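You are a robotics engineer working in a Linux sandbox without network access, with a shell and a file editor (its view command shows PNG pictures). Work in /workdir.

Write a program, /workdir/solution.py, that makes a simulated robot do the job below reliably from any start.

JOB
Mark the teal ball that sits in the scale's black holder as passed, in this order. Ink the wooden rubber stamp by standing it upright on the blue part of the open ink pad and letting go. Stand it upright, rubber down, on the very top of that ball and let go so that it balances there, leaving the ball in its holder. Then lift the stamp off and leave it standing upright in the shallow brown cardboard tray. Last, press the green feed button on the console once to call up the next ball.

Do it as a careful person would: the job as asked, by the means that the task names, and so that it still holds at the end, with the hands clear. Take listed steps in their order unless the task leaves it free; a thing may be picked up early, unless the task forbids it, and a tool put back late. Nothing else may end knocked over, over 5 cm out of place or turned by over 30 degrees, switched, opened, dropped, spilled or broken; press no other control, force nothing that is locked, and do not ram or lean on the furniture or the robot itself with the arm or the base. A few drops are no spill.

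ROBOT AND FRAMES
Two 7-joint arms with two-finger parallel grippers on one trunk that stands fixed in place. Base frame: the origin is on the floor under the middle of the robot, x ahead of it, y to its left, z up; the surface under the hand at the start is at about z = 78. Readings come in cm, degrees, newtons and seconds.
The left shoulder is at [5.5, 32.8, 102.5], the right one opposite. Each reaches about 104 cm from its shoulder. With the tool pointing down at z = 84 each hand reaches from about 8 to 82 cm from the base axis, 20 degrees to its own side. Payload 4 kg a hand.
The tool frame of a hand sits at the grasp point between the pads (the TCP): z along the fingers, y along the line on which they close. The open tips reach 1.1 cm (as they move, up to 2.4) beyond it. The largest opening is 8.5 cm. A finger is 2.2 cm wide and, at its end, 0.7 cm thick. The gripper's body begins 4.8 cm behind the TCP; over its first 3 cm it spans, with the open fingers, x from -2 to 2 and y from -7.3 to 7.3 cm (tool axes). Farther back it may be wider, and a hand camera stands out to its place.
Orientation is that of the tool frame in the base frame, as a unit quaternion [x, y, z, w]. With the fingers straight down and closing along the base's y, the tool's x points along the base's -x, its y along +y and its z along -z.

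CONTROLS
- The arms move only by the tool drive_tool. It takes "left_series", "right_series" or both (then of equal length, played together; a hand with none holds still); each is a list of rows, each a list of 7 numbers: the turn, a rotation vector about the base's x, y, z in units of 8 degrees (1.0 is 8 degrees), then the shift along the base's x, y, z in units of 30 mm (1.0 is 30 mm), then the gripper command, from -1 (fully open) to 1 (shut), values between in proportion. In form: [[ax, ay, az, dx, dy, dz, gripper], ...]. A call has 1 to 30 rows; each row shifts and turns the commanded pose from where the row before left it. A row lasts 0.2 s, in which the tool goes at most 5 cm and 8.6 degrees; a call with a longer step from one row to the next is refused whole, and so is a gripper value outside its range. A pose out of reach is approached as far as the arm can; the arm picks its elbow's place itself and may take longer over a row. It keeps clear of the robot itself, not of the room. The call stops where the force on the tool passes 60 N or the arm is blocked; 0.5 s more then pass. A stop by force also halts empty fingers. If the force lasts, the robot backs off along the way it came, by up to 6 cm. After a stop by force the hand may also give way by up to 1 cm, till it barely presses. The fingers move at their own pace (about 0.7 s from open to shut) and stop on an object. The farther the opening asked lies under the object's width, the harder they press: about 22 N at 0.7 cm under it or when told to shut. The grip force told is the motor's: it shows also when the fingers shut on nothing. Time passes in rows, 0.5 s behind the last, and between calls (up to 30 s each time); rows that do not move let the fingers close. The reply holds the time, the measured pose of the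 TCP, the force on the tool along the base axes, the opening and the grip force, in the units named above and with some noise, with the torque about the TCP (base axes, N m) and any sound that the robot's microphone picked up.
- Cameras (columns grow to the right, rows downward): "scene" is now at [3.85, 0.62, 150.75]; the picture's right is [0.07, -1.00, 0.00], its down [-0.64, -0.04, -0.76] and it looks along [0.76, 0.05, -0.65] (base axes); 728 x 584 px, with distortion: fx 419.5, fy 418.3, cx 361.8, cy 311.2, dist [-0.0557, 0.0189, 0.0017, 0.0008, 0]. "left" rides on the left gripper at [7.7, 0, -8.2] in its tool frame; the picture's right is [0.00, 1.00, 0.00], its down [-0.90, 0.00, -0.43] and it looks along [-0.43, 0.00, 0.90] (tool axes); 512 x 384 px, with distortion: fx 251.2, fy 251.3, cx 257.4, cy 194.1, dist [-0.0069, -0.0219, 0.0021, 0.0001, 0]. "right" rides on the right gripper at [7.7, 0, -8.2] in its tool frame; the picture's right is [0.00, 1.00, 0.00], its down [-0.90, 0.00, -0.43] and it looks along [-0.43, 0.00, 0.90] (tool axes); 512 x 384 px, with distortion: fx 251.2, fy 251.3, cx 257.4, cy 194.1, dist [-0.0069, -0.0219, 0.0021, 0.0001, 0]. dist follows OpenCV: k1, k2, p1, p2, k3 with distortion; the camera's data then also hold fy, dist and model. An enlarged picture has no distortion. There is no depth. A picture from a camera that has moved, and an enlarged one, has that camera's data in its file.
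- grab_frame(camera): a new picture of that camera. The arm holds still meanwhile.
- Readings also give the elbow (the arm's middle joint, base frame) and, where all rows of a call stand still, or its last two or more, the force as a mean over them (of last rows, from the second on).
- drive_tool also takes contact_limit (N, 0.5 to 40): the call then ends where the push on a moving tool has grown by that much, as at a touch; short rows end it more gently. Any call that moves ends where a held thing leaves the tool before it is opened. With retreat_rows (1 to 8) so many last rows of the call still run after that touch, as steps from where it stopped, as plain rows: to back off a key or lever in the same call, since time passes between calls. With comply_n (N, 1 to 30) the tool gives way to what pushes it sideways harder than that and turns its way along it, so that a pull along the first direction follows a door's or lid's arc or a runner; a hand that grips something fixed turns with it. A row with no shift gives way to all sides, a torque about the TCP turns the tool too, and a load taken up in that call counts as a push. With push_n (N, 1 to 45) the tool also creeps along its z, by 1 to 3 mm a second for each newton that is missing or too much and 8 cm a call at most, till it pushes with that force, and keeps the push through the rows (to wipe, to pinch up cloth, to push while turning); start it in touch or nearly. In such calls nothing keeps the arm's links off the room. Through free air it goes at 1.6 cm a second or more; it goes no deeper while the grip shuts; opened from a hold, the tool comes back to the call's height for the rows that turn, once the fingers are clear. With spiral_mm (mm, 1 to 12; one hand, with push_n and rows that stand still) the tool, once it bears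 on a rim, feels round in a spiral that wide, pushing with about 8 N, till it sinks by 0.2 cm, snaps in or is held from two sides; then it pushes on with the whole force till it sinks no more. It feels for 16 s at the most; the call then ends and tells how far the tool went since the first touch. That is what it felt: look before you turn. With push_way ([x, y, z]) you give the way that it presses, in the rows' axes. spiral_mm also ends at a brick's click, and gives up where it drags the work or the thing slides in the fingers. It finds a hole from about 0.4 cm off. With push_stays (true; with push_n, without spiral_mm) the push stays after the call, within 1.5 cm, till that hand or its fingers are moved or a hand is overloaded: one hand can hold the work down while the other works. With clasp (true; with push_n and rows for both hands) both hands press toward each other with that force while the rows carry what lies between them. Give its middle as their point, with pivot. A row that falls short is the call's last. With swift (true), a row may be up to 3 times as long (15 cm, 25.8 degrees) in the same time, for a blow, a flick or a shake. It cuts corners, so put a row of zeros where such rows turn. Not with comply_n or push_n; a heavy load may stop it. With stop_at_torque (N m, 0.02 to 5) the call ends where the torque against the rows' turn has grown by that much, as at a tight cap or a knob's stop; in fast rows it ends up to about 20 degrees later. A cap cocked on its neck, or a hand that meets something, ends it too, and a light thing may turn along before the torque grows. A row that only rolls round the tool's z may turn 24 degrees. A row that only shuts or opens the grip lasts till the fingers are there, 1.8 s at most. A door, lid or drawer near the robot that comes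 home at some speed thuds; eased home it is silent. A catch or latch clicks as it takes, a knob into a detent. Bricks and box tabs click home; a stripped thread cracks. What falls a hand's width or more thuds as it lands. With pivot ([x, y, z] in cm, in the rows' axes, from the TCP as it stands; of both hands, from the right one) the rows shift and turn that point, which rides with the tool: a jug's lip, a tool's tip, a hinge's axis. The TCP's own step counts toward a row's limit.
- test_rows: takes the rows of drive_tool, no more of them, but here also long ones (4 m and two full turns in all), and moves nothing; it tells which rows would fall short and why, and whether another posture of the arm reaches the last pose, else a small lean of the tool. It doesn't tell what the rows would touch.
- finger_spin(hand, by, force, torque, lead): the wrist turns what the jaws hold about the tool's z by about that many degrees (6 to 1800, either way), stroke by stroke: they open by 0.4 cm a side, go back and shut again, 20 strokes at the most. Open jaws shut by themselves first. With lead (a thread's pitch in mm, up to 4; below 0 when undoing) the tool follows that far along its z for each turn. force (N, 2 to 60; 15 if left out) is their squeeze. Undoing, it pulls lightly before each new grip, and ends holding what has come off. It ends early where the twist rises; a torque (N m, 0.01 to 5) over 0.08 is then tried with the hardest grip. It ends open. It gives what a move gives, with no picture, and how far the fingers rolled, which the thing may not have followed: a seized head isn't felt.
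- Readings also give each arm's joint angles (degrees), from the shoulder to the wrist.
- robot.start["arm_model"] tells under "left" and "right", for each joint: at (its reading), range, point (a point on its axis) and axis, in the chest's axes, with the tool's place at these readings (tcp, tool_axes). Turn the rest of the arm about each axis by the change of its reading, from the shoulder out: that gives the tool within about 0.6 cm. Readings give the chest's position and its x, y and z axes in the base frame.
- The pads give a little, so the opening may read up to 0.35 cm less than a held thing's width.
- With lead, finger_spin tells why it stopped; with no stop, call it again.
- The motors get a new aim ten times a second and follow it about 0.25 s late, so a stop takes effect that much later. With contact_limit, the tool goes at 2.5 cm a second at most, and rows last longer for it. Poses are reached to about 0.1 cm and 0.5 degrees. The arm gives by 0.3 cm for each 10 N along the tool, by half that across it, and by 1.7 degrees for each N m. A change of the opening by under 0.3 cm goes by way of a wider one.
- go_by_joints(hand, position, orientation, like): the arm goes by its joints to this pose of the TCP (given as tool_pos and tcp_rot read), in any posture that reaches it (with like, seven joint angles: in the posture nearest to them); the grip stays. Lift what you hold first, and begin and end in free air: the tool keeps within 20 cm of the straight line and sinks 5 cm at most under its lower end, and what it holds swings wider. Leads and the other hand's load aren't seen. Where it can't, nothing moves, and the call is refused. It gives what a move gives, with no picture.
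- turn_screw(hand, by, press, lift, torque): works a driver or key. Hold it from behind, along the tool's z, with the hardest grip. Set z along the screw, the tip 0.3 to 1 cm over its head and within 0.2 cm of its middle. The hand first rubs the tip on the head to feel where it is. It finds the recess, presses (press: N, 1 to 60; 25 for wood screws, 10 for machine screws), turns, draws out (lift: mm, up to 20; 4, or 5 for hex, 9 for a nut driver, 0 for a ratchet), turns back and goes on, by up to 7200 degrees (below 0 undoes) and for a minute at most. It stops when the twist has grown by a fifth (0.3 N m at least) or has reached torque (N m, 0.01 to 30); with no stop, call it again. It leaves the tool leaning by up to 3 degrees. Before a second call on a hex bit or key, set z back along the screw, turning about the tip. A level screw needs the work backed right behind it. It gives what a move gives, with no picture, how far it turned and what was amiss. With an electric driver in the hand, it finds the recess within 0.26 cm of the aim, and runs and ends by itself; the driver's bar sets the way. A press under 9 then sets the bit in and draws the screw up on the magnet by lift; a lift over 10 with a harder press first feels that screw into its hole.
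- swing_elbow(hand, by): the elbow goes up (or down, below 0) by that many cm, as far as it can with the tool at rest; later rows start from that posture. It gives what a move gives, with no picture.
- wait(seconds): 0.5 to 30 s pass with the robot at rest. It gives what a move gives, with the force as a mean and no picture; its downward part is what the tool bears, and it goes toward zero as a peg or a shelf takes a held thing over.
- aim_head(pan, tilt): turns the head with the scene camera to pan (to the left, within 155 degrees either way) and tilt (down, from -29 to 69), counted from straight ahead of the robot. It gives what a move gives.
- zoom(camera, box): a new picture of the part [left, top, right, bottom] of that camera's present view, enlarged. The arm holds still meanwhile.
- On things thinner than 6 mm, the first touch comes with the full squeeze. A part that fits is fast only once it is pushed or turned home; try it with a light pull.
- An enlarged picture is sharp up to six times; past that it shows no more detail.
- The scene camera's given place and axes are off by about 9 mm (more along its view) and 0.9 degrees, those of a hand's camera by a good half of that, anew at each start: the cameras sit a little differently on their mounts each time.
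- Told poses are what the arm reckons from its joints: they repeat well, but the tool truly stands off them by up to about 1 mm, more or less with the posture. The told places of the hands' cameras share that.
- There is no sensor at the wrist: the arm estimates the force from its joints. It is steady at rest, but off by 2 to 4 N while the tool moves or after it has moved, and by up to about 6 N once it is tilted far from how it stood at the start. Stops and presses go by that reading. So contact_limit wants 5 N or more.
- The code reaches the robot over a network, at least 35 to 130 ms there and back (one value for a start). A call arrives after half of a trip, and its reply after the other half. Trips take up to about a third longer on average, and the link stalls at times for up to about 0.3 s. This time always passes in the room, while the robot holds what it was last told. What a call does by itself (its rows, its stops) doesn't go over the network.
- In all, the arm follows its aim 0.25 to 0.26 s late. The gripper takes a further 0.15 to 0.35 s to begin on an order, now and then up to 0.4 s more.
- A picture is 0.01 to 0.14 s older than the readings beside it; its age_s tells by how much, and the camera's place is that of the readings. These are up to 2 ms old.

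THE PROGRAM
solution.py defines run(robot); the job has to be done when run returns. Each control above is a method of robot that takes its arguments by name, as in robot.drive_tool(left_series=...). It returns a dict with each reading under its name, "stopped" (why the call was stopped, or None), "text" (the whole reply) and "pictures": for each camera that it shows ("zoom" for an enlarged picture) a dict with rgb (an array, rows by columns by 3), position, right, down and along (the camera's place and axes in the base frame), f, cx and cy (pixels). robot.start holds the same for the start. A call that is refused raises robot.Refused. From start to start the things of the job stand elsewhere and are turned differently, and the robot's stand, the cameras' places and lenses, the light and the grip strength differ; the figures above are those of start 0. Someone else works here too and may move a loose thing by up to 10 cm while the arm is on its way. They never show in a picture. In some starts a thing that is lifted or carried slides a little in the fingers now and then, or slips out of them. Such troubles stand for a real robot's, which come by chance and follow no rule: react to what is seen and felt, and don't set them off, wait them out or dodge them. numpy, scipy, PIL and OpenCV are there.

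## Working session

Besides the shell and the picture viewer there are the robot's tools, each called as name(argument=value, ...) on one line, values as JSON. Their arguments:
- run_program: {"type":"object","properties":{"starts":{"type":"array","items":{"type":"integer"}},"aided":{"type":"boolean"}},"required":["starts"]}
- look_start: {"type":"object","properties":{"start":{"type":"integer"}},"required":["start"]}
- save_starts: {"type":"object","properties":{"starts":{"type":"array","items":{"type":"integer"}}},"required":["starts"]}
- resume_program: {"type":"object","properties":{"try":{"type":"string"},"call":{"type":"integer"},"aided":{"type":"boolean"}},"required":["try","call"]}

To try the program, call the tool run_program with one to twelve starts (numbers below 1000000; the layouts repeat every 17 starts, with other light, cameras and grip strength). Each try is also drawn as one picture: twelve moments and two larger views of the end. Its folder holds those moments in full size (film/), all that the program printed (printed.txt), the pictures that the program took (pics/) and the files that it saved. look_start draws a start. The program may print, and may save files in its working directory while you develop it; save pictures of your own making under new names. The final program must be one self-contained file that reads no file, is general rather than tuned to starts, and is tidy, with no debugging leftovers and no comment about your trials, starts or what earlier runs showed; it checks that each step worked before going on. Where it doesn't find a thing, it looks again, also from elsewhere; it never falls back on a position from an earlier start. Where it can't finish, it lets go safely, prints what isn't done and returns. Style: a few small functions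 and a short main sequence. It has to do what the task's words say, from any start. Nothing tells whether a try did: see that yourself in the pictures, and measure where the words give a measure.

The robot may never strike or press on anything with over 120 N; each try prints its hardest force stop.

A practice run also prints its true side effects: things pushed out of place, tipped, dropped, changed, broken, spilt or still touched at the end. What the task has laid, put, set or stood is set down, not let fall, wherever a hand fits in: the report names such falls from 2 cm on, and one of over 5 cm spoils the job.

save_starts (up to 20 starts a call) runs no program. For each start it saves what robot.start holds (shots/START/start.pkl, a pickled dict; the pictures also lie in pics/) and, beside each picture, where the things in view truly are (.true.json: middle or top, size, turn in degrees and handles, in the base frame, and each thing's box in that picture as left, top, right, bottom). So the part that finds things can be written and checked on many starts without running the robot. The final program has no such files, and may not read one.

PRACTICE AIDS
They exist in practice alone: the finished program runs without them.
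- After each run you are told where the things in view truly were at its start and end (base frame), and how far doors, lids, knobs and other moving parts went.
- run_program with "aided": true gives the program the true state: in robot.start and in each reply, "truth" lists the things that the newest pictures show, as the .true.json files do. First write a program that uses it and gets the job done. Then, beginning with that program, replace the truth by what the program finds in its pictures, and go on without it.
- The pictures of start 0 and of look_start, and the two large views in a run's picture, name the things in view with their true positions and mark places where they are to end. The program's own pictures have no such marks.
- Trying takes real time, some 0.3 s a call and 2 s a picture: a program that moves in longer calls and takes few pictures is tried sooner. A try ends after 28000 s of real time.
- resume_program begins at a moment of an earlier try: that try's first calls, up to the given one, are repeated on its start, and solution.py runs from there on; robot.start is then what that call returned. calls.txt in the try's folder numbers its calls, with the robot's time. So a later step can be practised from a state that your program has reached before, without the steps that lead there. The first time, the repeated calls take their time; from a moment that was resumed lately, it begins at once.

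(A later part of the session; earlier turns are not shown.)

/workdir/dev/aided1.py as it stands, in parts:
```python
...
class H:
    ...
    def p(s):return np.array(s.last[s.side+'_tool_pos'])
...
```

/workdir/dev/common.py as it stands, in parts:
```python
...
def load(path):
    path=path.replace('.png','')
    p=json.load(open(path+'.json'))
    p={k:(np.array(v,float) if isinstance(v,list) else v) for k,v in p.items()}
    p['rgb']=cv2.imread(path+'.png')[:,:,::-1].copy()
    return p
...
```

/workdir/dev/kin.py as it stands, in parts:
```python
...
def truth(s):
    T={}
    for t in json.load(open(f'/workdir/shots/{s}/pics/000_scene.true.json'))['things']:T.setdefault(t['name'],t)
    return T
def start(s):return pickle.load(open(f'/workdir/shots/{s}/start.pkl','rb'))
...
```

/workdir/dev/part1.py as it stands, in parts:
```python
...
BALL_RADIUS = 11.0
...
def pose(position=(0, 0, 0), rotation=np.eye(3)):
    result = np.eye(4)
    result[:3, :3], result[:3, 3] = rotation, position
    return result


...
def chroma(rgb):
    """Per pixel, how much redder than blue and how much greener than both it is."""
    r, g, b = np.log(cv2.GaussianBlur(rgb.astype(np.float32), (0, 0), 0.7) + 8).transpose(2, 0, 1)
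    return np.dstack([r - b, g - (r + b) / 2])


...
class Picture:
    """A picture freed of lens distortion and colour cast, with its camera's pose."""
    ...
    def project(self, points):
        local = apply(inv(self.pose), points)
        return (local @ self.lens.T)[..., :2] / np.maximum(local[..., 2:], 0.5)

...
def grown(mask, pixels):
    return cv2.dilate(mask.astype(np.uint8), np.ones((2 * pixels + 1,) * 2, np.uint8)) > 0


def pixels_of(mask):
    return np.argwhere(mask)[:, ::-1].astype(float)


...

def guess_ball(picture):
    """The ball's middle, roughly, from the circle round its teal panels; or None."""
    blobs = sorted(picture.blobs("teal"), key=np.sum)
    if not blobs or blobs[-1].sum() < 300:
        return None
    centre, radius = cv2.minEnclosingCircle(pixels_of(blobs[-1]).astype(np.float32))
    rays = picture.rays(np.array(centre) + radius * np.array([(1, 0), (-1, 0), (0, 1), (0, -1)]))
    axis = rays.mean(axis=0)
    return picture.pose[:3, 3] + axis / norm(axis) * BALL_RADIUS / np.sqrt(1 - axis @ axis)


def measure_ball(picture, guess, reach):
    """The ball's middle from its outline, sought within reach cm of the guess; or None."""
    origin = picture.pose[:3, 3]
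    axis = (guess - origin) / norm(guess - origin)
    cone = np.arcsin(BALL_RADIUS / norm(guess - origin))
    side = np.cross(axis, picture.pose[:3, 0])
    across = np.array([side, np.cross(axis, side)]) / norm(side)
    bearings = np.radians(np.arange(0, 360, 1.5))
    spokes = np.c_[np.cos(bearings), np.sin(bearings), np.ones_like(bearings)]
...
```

```bash
cd /workdir && cat dev/aided1.py && cat dev/common.py && cat dev/kin.py && cat dev/t_scene.py && cat dev/pr.sh && cat dev/mont.py
```

```text
import numpy as np, pickle
from scipy.spatial.transform import Rotation as Rot
np.set_printoptions(precision=2,suppress=True,linewidth=160)
SH=np.array([6,-33,102.5]);UP=np.array([0,0,1.])
def ori(h,p,roll=0):
    h,p=np.radians([h,p])
    z=np.array([np.cos(p)*np.cos(h),np.cos(p)*np.sin(h),-np.sin(p)])
    y=np.array([np.sin(h),-np.cos(h),0]);return Rot.from_matrix(np.c_[np.cross(y,z),y,z])*Rot.from_euler('z',roll,degrees=True)
def az(p):return np.degrees(np.arctan2(p[1]+33,p[0]-6))
class H:
    def __init__(s,robot,side):
        s.r=robot;s.side=side;s.last=robot.start;s.g=-1;s.log=[]
    @property
    def p(s):return np.array(s.last[s.side+'_tool_pos'])
    @property
    def R(s):return Rot.from_quat(s.last[s.side+'_tcp_rot'])
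    def note(s,r,tag):
        s.last=r;d=s.side
        print(tag,r['time'],s.p,np.array(r[d+'_joint angles']).round(0),'el',np.array(r[d+'_elbow']).round(0),'F',r[d+'_wrist_force'],'w',r[d+'_width'],r[d+'_grip_force'],r['stopped'] or '',[ (k,v) for k,v in r.items() if 'sound' in k or 'short' in k or 'heard' in k])
        s.log.append((tag,r[d+'_joint angles']))
    def move(s,p=None,R=None,step=3.,tag='move',**kw):
        d=(s.p if p is None else np.array(p))-s.p
        w=np.zeros(3) if R is None else (R*s.R.inv()).as_rotvec(degrees=True)
        n=int(max(1,np.ceil(max(np.linalg.norm(d)/step,np.linalg.norm(w)/6))))
        rows=[[*(w/n/8),*(d/n/3),s.g]]*n
        for i in range(0,n,30): s.note(s.r.drive_tool(**{s.side+'_series':[list(map(float,x)) for x in rows[i:i+30]]},**kw),tag)
    def grip(s,g):
        s.g=g;s.note(s.r.drive_tool(**{s.side+'_series':[[0,0,0,0,0,0,g]]*2}),'grip')
    def joints(s,p,R,like):
        s.note(s.r.go_by_joints(hand=s.side,position=list(map(float,p)),orientation=list(map(float,R.as_quat())),like=list(map(float,like))),'joints')
    def pic(s,cam=None):
        r=s.r.grab_frame(camera=cam or s.side)
        for t in r['truth']:
            if t['name']=='rubber stamp':print('   stamp',t)
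def run(robot):
    T={}
    for t in robot.start['truth']:T.setdefault(t['name'],t)
    ball=np.array(T['soccer ball']['centre']);st=np.array(T['rubber stamp']['centre'])+[0,0,2.4];pad=np.array(T['ink pad']['top'])+[0,0,6.1]
    tray=np.array(T['box lid']['top'])+[0,0,6.1];bt=np.array(T['feed button']['handles'][0])
    L=H(robot,'left');h=H(robot,'right')
    try:
        L.move([22,68,118],tag='park')
        if h.p[1]<ball[1]-15:
            h.move([ball[0]-35.5-18,h.p[1],113]);h.move([h.p[0],-18,113])
        h.move([38,-10,115])
        h.joints([42,-8,115],ori(0,75),[40,20,0,70,0,80,-20])
        for hd,p,roll,dist in((-20,25,0,38),(-55,25,30,36),(-25,50,-25,34),(-30,10,0,30)):
            R=ori(hd,p,roll)
            view=R.apply([-0.43+0.9*.17,0,0.9+.43*.17]);view/=np.linalg.norm(view)
            h.move(ball-dist*view-R.apply([7.7,0,-8.2]),R,tag='cal');h.pic()
        h.move([45,-3,115],ori(0,75))
        R=Rot.from_euler('x',-12,degrees=True)*ori(90,90)
        h.move(st+[0,3,14],R,tag='over');h.pic()
        h.move(st+[0,0,5]);h.pic()
        h.move(st,step=1);h.pic();h.grip(1);h.move(st+[0,0,6],step=1);h.pic()
        turn=(T['ink pad']['yaw']-T['rubber stamp']['yaw']+110)%180-110
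        h.move(pad+[0,0,5],Rot.from_euler('z',turn,degrees=True)*R);h.pic()
        h.move(pad+[0,0,.5],step=1);h.move(pad-[0,0,.5],step=.08,contact_limit=6);h.pic();h.grip(-1);h.pic()
        h.move(pad+[0,0,14],step=2)
        R=ori(az(pad)-40,25)
        h.joints(pad+[0,0,14]-4*R.apply(UP),R,[60,50,0,110,-74,-60,24]);h.pic()
        h.move(pad-5*R.apply(UP),step=2);h.pic()
        h.move(pad,step=1);h.pic();h.grip(1);h.pic();h.move(pad+[0,0,8],step=1);h.pic()
        R=ori(az(ball)-32,25);fw=R.apply(UP)*[1,1,0];fw/=np.linalg.norm(fw)
        top=ball+[0,0,17.1]
        h.move(top-22*fw+[0,0,3],R);h.pic()
        h.move(top+[0,0,2.5],step=2);h.pic();h.pic('scene')
        h.move(top+[0,0,.5],step=.5);h.move(top-[0,0,.5],step=.06,contact_limit=5);h.pic()
        h.grip(-1);h.pic()
        h.move(top-7*R.apply(UP),step=1);h.pic();h.pic('scene')
        h.move(top,step=1);h.pic();h.grip(1);h.move(top+[0,0,3],step=1);h.pic()
        h.move(top-22*fw+[0,0,3],R)
        R=ori(az(tray)-30,25)
        h.move(tray+[0,0,20]-10*R.apply(UP),R);h.pic()
        h.move(tray+[0,0,5]);h.pic()
        h.move(tray+[0,0,.5],step=1);h.move(tray-[0,0,.5],step=.08,contact_limit=6);h.grip(-1);h.pic()
        h.move(tray-5*R.apply(UP),step=1);h.move(h.p+[0,0,12]);h.pic()
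        R=ori(az(bt)-35,45)
        h.move(bt+[0,0,14]-4*R.apply(UP),R);h.pic();h.grip(1)
        tip=R.apply([-1.1,0,2.4])
        h.move(bt-tip+[0,0,2]);h.pic()
        h.move(bt-tip-[0,0,1],step=.08,contact_limit=12);print(h.last['text']);h.pic()
        h.move(bt-tip+[0,0,8]);print(h.last['text']);h.pic();h.pic('scene')
        print(robot.wait(seconds=5)['text']);h.pic('scene')
    finally:
        pickle.dump(h.log,open('log.pkl','wb'))
import json,cv2,numpy as np,pickle
np.set_printoptions(precision=2,suppress=True,linewidth=160)
def load(path):
    path=path.replace('.png','')
    p=json.load(open(path+'.json'))
    p={k:(np.array(v,float) if isinstance(v,list) else v) for k,v in p.items()}
    p['rgb']=cv2.imread(path+'.png')[:,:,::-1].copy()
    return p
def K(p): return np.array([[p['f'],0,p['cx']],[0,p.get('fy',p['f']),p['cy']],[0,0,1.]])
def Rm(p): return np.array([p['right'],p['down'],p['along']]).T
def ray(p,u):
    n=cv2.undistortPoints(np.array(u,float).reshape(-1,1,2),K(p),np.array(p.get('dist',np.zeros(5)),float)).reshape(-1,2)
    d=np.c_[n,np.ones(len(n))]@Rm(p).T
    return d/np.linalg.norm(d,axis=1)[:,None]
def onz(p,u,z):
    d=ray(p,u);return p['position']+d*((z-p['position'][2])/d[:,2])[:,None]
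def proj(p,X):
    X=(np.array(X,float).reshape(-1,3)-p['position'])@Rm(p)
    return cv2.projectPoints(X,np.zeros(3),np.zeros(3),K(p),np.array(p.get('dist',np.zeros(5)),float))[0].reshape(-1,2)
from common import *
from scipy.spatial.transform import Rotation as Rot
from scipy.optimize import least_squares
class Arm:
    def __init__(s,start,hand):
        m=start['arm_model'][hand];o=np.array(start['chest position'])
        s.at=np.array(m['at']);s.P=np.array(m['point'])+o;s.A=np.array(m['axis']);s.A/=np.linalg.norm(s.A,axis=1)[:,None]
        s.tcp=np.array(m['tcp'])+o;s.R=Rot.from_matrix(np.array(m['tool_axes']).T).as_matrix();s.rng=np.array(m['range'])
    def fk(s,q):
        R=np.eye(3);t=np.zeros(3);pts=[]
        Rs=Rot.from_rotvec(s.A*np.radians(np.array(q)-s.at)[:,None]).as_matrix()
        for p,r in zip(s.P,Rs):
            pts.append(R@p+t);t=t+R@(p-r@p);R=R@r
        return R@s.tcp+t,R@s.R,np.array(pts)
    def ik(s,p,R,q0,w=0.01):
        q0=np.clip(q0,s.rng[:,0]+1,s.rng[:,1]-1)
        def res(q):
            P,RR,pts=s.fk(q)
            return np.r_[P-p,30*Rot.from_matrix(RR@R.T).as_rotvec(),w*(q-q0)]
        r=least_squares(res,q0,bounds=s.rng.T)
        return r.x,np.linalg.norm(r.fun[:6])
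def ori(h,p,roll=0):
    h,p=np.radians([h,p])
    z=np.array([np.cos(p)*np.cos(h),np.cos(p)*np.sin(h),-np.sin(p)])
    y=np.array([np.sin(h),-np.cos(h),0]);return np.c_[np.cross(y,z),y,z]@Rot.from_euler('z',roll,degrees=True).as_matrix()
def spheres(arm,q):
    P,R,pts=arm.fk(q);S=[]
    for a,b,r in((pts[1],pts[3],5.2),(pts[3],pts[5],4.8),(pts[5],pts[6],4.6),(pts[6],P-7*R[:,2],4.2)):
        for t in np.linspace(0,1,9):S.append([*(a+t*(b-a)),r])
    S.append([*pts[3],7.5]);S.append([*pts[5],6.5])
    for l,r in(([7.7,0,-9],3),([0,5.3,-6],2.2),([0,-5.3,-6],2.2),([0,4.6,0],1.5),([0,-4.6,0],1.5),([5.5,3,-16],2.5),([5.5,-3,-16],2.5)):S.append([*(P+R@l),r])
    return np.array(S)
def clear(arm,q,ball):
    S=spheres(arm,q);c,r=S[:,:3],S[:,3]
    px,py=ball[0]-35.5,ball[1]-15
    dpost=np.hypot(np.maximum(abs(c[:,0]-px)-2,0),np.maximum(abs(c[:,1]-py)-2,0))-r
    dpane=np.hypot(np.maximum(px-c[:,0],0),c[:,1]-py)-r
    dball=np.linalg.norm(c-ball,axis=1)-11-r
    dmast=np.hypot(c[:,0]+2,c[:,1])-3-r
    dhead=np.linalg.norm(c-[0,0,150],axis=1)-8-r
    return np.array([min(dpost.min(),dpane.min()),dball.min(),dmast.min(),dhead.min()])
def truth(s):
    T={}
    for t in json.load(open(f'/workdir/shots/{s}/pics/000_scene.true.json'))['things']:T.setdefault(t['name'],t)
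    return T
def start(s):return pickle.load(open(f'/workdir/shots/{s}/start.pkl','rb'))
if __name__=='__main__':
    print(ori(180,90))
    for s in (0,1,6,11,15,3):
        d=start(s);a=Arm(d,'right');T=truth(s);ball=np.array(T['soccer ball']['centre'])
        q=np.array(d['right_joint angles']);print(s,'start',q,clear(a,q,ball))
        q=np.array([-50,20,0,110,60,50,-60.])
        def az(p):return np.degrees(np.arctan2(p[1]+33,p[0]-6))
        st=np.array(T['rubber stamp']['centre'])+[0,0,2.3];pad=np.array(T['ink pad']['top'])+[0,0,6];tray=np.array(T['box lid']['top'])+[0,0,6];bt=np.array(T['feed button']['handles'][0])
        for n,p,h,pi in(('stamp',st,-40,60),('pad',pad,-40,60),('pad',pad,50,60),('pad',pad,-100,60),('pad25',pad,az(pad)-40,25),('ball',ball+[0,0,19],az(ball)-30,25),('tray',tray,az(tray)-30,25),('button',bt,az(bt)-10,50)):
            w=p-31*ori(h,pi)[:,2]
            best=None
            for j5 in(-90,90):
                q0=np.array([-az(w),25,0,110,j5,50,-j5/1.5]);q,e=a.ik(p,ori(h,pi),q0)
                print('   ',n,round(h),q.round(0),'%.2f'%e,clear(a,q,ball).round(0),a.fk(q)[2][3].round(0))
from kin import truth,start
from part1 import *
import time
np.set_printoptions(precision=2,suppress=True,linewidth=200)
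def yaw(T):return np.degrees(np.arctan2(T[1,0],T[0,0]))
for s in range(17):
    d=start(s);T=truth(s);t=time.time()
    for cam in ('scene',):
        dat=d['pictures'][cam];p=Picture(dat,np.median(chroma(dat['rgb']),axis=(0,1)))
        B=np.array(T['soccer ball']['centre']);g=guess_ball(p);b=measure_ball(p,g,3)
        o=[s,'ball',g-B,None if b is None else b-B]
        for th,n,k,m in((STAMP,'rubber stamp','centre',180),(PAD,'ink pad','top',180),(TRAY,'box lid','top',90)):
            f=detect(p,th,B if b is None else b)
            o+=[th.name,None if f is None else np.r_[f[:2,3]-T[n][k][:2],(yaw(f)-T[n]['yaw']+m/2)%m-m/2]]
        f=detect_button(p);o+=['btn',None if f is None else f-T['feed button']['handles'][0]]
        print(*o,'%.1fs'%(time.time()-t))
grep -v -E '^(left|right|chest|head|time)' $1/printed.txt | sed -e "s/{'name': 'rubber stamp', //; s/'size': \[5.8, 3.0, 7.4\], //; s/, 'box.*//; s/  */ /g; s/\[\]//" | uniq
import sys,cv2,numpy as np
out=sys.argv[1];n=int(sys.argv[2]);w=int(sys.argv[3]);L=[]
for f in sys.argv[4:]:
    im=cv2.imread(f);im=cv2.resize(im,(w,int(im.shape[0]*w/im.shape[1])),interpolation=cv2.INTER_AREA if w<im.shape[1] else cv2.INTER_CUBIC)
    cv2.putText(im,'/'.join(f.split('/')[1::2])[-34:],(5,16),0,.5,(0,0,255),1);L.append(im)
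h=max(i.shape[0] for i in L);L=[np.pad(i,((0,h-i.shape[0]),(0,0),(0,0))) for i in L]
while len(L)%n:L.append(L[0]*0)
cv2.imwrite(out,np.vstack([np.hstack(L[i:i+n]) for i in range(0,len(L),n)]))
```

View /workdir/start0/pics/000_scene.png

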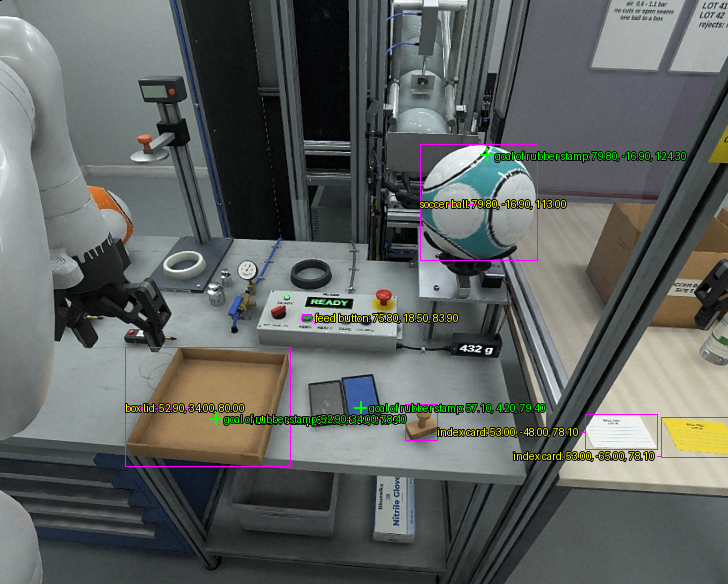

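```bash
cd /workdir && ls runs/003_start0/pics | grep png | tr '\n' ' ' && P=runs/003_start0/pics && python3 dev/mont.py dev/a.png 4 480 $P/009_right.png $P/012_right.png $P/021_right.png $P/023_right.png $P/029_right.png $P/032_right.png $P/042_right.png $P/044_right.png $P/054_right.png $P/056_right.png $P/061_right.png $P/068_right.png $P/076_right.png $P/086_right.png $P/089_right.png $P/096_right.png; cat runs/003_start0/pics/009_right.json; python3 - <<'E'
import pickle
d=pickle.load(open('shots/0/start.pkl','rb'))
print(d.keys()); print(d['arm_model']['right']); print({k:(v if k!='rgb' else v.shape) for k,v in d['pictures']['right'].items()})
E
```

```text
000_left.png 000_right.png 000_scene.png 009_right.png 012_right.png 014_right.png 017_right.png 021_right.png 023_right.png 025_right.png 029_right.png 032_right.png 035_right.png 038_right.png 042_right.png 044_right.png 046_right.png 049_right.png 051_right.png 054_right.png 056_right.png 057_scene.png 061_right.png 063_right.png 065_right.png 066_scene.png 068_right.png 072_right.png 076_right.png 078_right.png 083_right.png 086_right.png 089_right.png 092_right.png 096_right.png 098_right.png 099_scene.png 101_scene.png {"position": [52.99, -7.07, 137.98], "right": [-0.3436, -0.9391, 0.0069], "down": [-0.7266, 0.2612, -0.6355], "along": [0.5951, -0.2233, -0.772], "f": 251.2, "cx": 257.4, "cy": 194.1, "fy": 251.3, "dist": [-0.0069, -0.0219, 0.0021, 0.0001, 0], "model": "radial", "age_s": 0.035}dict_keys(['stopped', 'text', 'time', 'left_tool_pos', 'left_tcp_rot', 'left_wrist_force', 'left_torque', 'left_width', 'left_grip_force', 'left_joint angles', 'left_elbow', 'right_tool_pos', 'right_tcp_rot', 'right_wrist_force', 'right_torque', 'right_width', 'right_grip_force', 'right_joint angles', 'right_elbow', 'chest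 position', 'chest axes', 'head pan, tilt', 'pictures', 'arm_model'])
{'at': [11.54, 21.15, 50.9, 71.48, -16.31, 94.56, -143.94], 'range': [[-175.0, 175.0], [-126.0, 126.0], [-175.0, 175.0], [2.0, 145.0], [-175.0, 175.0], [-117.0, 117.0], [-175.0, 175.0]], 'point': [[6.0, -33.0, -12.84], [6.11, -33.53, 0.0], [13.67, -32.63, 19.62], [21.48, -30.63, 39.06], [38.65, -42.37, 40.56], [47.2, -48.57, 41.41], [47.22, -48.56, 24.67]], 'axis': [[0.0, 0.0, 1.0], [-0.2, 0.9798, 0.0], [-0.3535, -0.0722, -0.9326], [0.583, 0.7627, -0.28], [-0.8059, 0.5865, -0.0804], [0.5884, 0.8085, -0.0002], [-0.0006, 0.0007, 1.0]], 'slides': [False, False, False, False, False, False, False], 'tcp': [47.23, -48.57, 10.46], 'tool_axes': [[-1.0, -0.0002, -0.0006], [-0.0002, 1.0, -0.0007], [0.0006, -0.0007, -1.0]]}
{'position': array([ 39.59, -48.58, 121.19]), 'right': array([-1.4e-03,  1.0e+00, -7.0e-04]), 'down': array([0.9025, 0.0016, 0.4307]), 'along': array([ 0.4307,  0.    , -0.9025]), 'f': 251.2, 'cx': 257.4, 'cy': 194.1, 'fy': 251.3, 'dist': array([-0.0069, -0.0219,  0.0021,  0.0001,  0.    ]), 'model': 'radial', 'age_s': 0.027, 'rgb': (384, 512, 3)}
```

View /workdir/dev/a.png

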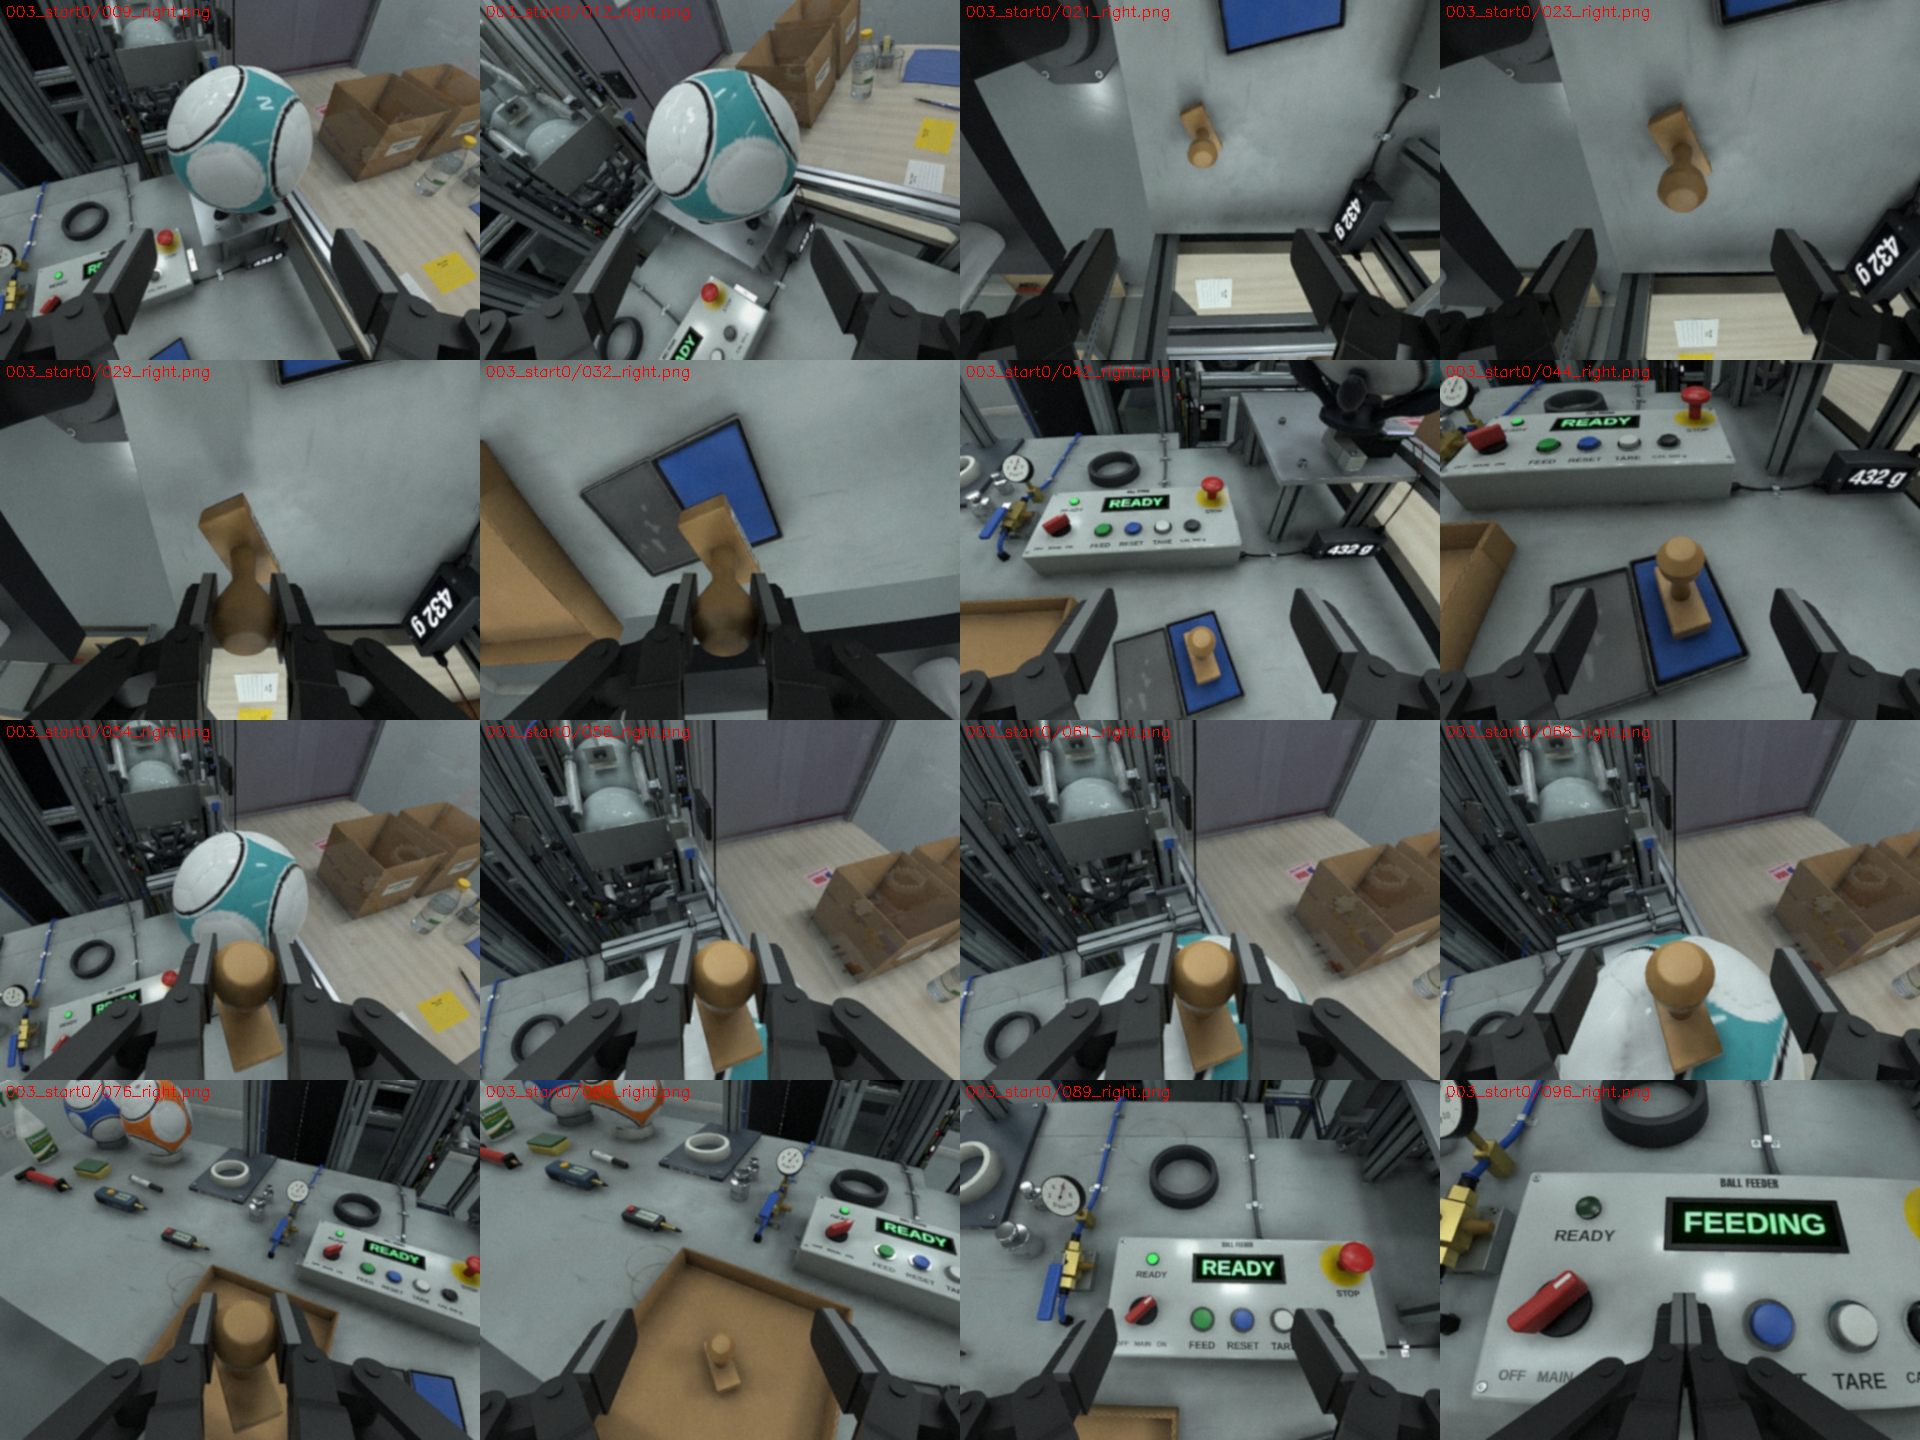

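```bash
cd /workdir/dev && python3 - <<'E'
import re
s=open('part1.py').read()
old=s[s.index('def guess_ball'):s.index('def measure_ball')]
new='''def guess_ball(picture):
    """The ball's middle, roughly, from the circle round its teal panels; or None."""
    teal = cv2.morphologyEx(picture.masks["teal"].astype(np.uint8), cv2.MORPH_OPEN, np.ones((3, 3)))
    count, groups = cv2.connectedComponents(grown(teal, 12).astype(np.uint8))
    panels = max(((groups == i) & (teal > 0) for i in range(1, count)), key=np.sum, default=None)
    if panels is None or panels.sum() < 500:
        return None
    centre, radius = cv2.minEnclosingCircle(pixels_of(panels).astype(np.float32))
    rays = picture.rays(np.array(centre) + radius * np.array([(1, 0), (-1, 0), (0, 1), (0, -1)]))
    axis = rays.mean(axis=0)
    return picture.pose[:3, 3] + axis / norm(axis) * BALL_RADIUS / np.sqrt(1 - axis @ axis)


'''
open('part1.py','w').write(s.replace(old,new))
E
python3 t_scene.py; cd .. && python3 dev/mont.py dev/a.png 4 480 shots/{0,1,2,3,4,5,6,7,8,9,10,11,12,13,14,15}/pics/000_scene.png
```

```text
0 ball [2.48 0.13 0.94] [1.91 0.09 1.03] stamp [2.99 0.33 0.03] ink pad [ 3.1   0.4  -0.88] tray [ 3.45  0.98 -0.66] btn [3.58 0.44 0.  ] 0.9s
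1 ball [ 0.91 -1.31  1.77] [-0.59 -0.87  2.25] stamp [ 0.9  -1.18  1.56] ink pad [ 0.9  -0.74  0.33] tray [ 1.28  0.09 -0.24] btn [ 1.73 -0.57  0.  ] 0.8s
2 ball [ 5.64 -0.56 -1.6 ] [-0.1  -0.15 -0.38] stamp [-0.26 -0.36  2.41] ink pad [-0.58 -0.46  0.66] tray [-0.39 -0.46 -0.3 ] btn [-0.98 -0.45  0.  ] 0.7s
3 ball [12.86  0.97 -3.04] [13.04 -1.96 -6.16] stamp None ink pad [-0.23  0.55  1.39] tray [-0.28  0.    0.33] btn [-1.18  0.49  0.  ] 0.6s
4 ball [3.72 0.08 0.07] [ 1.13  0.18 -0.18] stamp [ 1.27  0.37 -3.02] ink pad [ 1.19  0.25 -0.84] tray [1.36 0.07 0.07] btn [1.09 0.18 0.  ] 0.7s
5 ball [ 5.62 -0.13 -1.01] [ 0.94  0.39 -0.14] stamp [1.25 0.18 0.88] ink pad [ 1.01  0.18 -0.55] tray [ 1.06 -0.03  0.21] btn [0.66 0.1  0.  ] 0.7s
6 ball [ 6.83  1.08 -1.15] [ 1.15  1.19 -0.38] stamp [ 1.21  1.21 -2.05] ink pad [ 1.12  1.38 -0.5 ] tray [1.17 1.43 0.69] btn [0.79 1.27 0.  ] 0.7s
7 ball [ 0.44 -1.15  0.91] [-0.29 -0.96  0.8 ] stamp [-0.03 -1.45  1.98] ink pad [-0.11 -1.36 -0.09] tray [-0.34 -0.89  0.67] btn [-0.16 -1.01  0.  ] 0.8s
8 ball [ 3.33  0.21 -1.57] [ 0.93  0.7  -0.55] stamp [0.79 0.54 0.02] ink pad [0.59 0.38 0.27] tray [ 0.8   0.18 -0.21] btn [-0.07  0.13  0.  ] 0.8s
9 ball [ 4.11 -0.17 -2.23] [ 2.06  0.12 -1.46] stamp [ 1.58  0.7  -0.51] ink pad [ 1.2   0.55 -0.06] tray [ 2.02 -0.45  0.25] btn [ 0.87 -0.2   0.  ] 0.8s
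10 ball [ 1.62 -0.92  1.16] [ 0.89 -0.9   0.73] stamp [ 1.8  -0.72  1.39] ink pad [ 1.66 -0.67 -0.25] tray [ 2.05 -0.38 -0.79] btn [ 1.82 -0.82  0.  ] 0.8s
11 ball [ 0.04 -0.57  0.29] [-0.19 -0.79  0.03] stamp [-0.02 -1.18 -0.56] ink pad [-0.19 -1.13  1.43] tray [-0.35 -1.21  0.08] btn [-0.71 -1.14  0.  ] 0.7s
12 ball [ 6.13  0.46 -1.58] [19.08 -1.52 -7.65] stamp None ink pad [0.72 1.44 0.67] tray None btn [0.7  1.44 0.  ] 0.5s
13 ball [ 3.47 -0.21 -0.32] [0.66 0.24 0.45] stamp [1.34 0.32 2.08] ink pad [1.21 0.55 0.2 ] tray [1.55 0.87 0.39] btn [1.45 0.53 0.  ] 0.8s
14 ball [ 0.59  1.42 -0.05] [-0.58  1.35  0.28] stamp [-0.21  1.92  2.69] ink pad [-0.11  2.1  -0.41] tray [ 0.32  2.88 -0.6 ] btn [0.17 2.18 0.  ] 0.8s
15 ball [ 74.77 -24.38 -27.42] [107.23 -36.92 -41.18] stamp None ink pad None tray None btn [-1.59  2.08  0.  ] 0.3s
16 ball [ 0.89 -0.58  0.79] [-0.48 -0.34  1.1 ] stamp [ 0.4  -0.95 -2.68] ink pad [ 0.39 -0.82  1.5 ] tray [ 0.24 -0.65  0.42] btn [ 0.1 -0.7  0. ] 0.7s
```

View /workdir/dev/a.png

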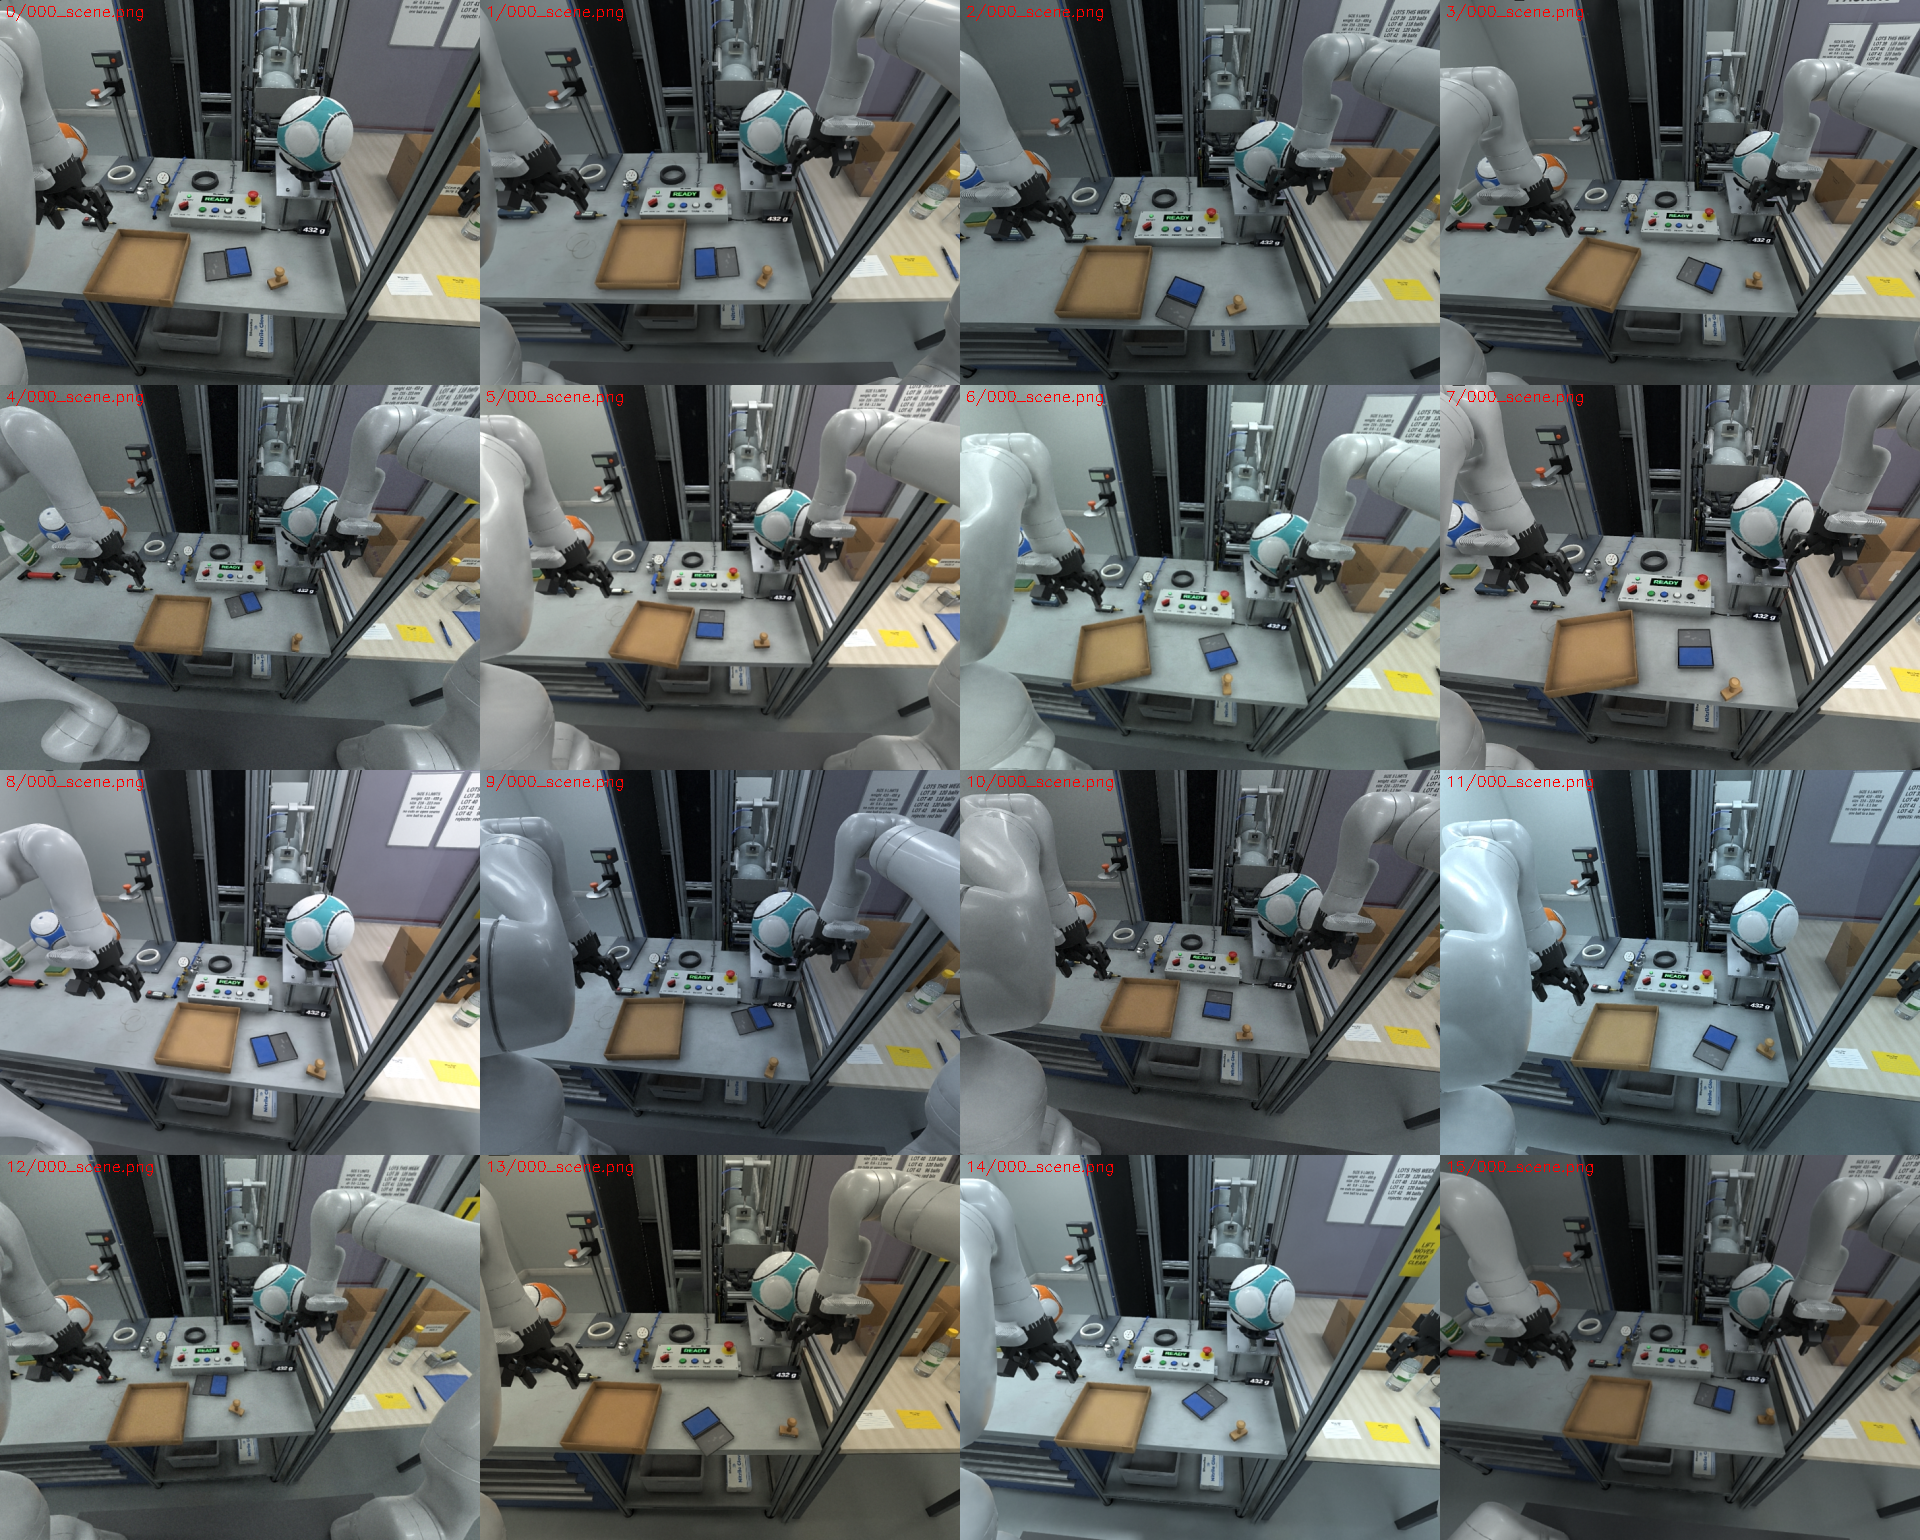

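```bash
cd /workdir/dev && cat > t_teal.py <<'E'
from kin import truth,start
from part1 import *
L=[]
for s in (3,12,15,13,10,6,9,4):
    d=start(s);T=truth(s);dat=d['pictures']['scene'];p=Picture(dat,np.median(chroma(dat['rgb']),axis=(0,1)))
    c=p.project(np.array(T['soccer ball']['centre'])).astype(int)
    sl=np.s_[c[1]-80:c[1]+80,c[0]-80:c[0]+80]
    ch=(chroma(p.rgb)-np.median(chroma(dat['rgb']),axis=(0,1)))[sl]
    m=(ch[...,0]<-.25)&(ch[...,1]>.08)
    print(s,np.percentile(ch[m],[10,50,90],axis=0).round(2).T.tolist(),p.masks['teal'][sl].sum(),p.masks['teal'].sum())
    L.append(np.vstack([p.rgb[sl][:,:,::-1],np.dstack([p.masks['teal'][sl]*255,m*255,m*0]).astype(np.uint8)]))
cv2.imwrite('a.png',cv2.resize(np.hstack(L),None,fx=1.5,fy=1.5))
E
python3 t_teal.py
```

```text
3 [[-0.71, -0.63, -0.33], [0.13, 0.27, 0.3]] 786 786
12 [[-0.7, -0.61, -0.32], [0.13, 0.26, 0.3]] 1117 1117
15 [[-0.69, -0.62, -0.34], [0.14, 0.26, 0.3]] 1545 1550
13 [[-0.7, -0.63, -0.34], [0.14, 0.27, 0.3]] 1867 1869
10 [[-0.71, -0.64, -0.35], [0.14, 0.27, 0.31]] 1674 1674
6 [[-0.71, -0.63, -0.33], [0.14, 0.27, 0.3]] 1334 1345
9 [[-0.73, -0.65, -0.36], [0.14, 0.27, 0.31]] 1774 1774
4 [[-0.7, -0.62, -0.34], [0.13, 0.26, 0.3]] 1293 1293
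```

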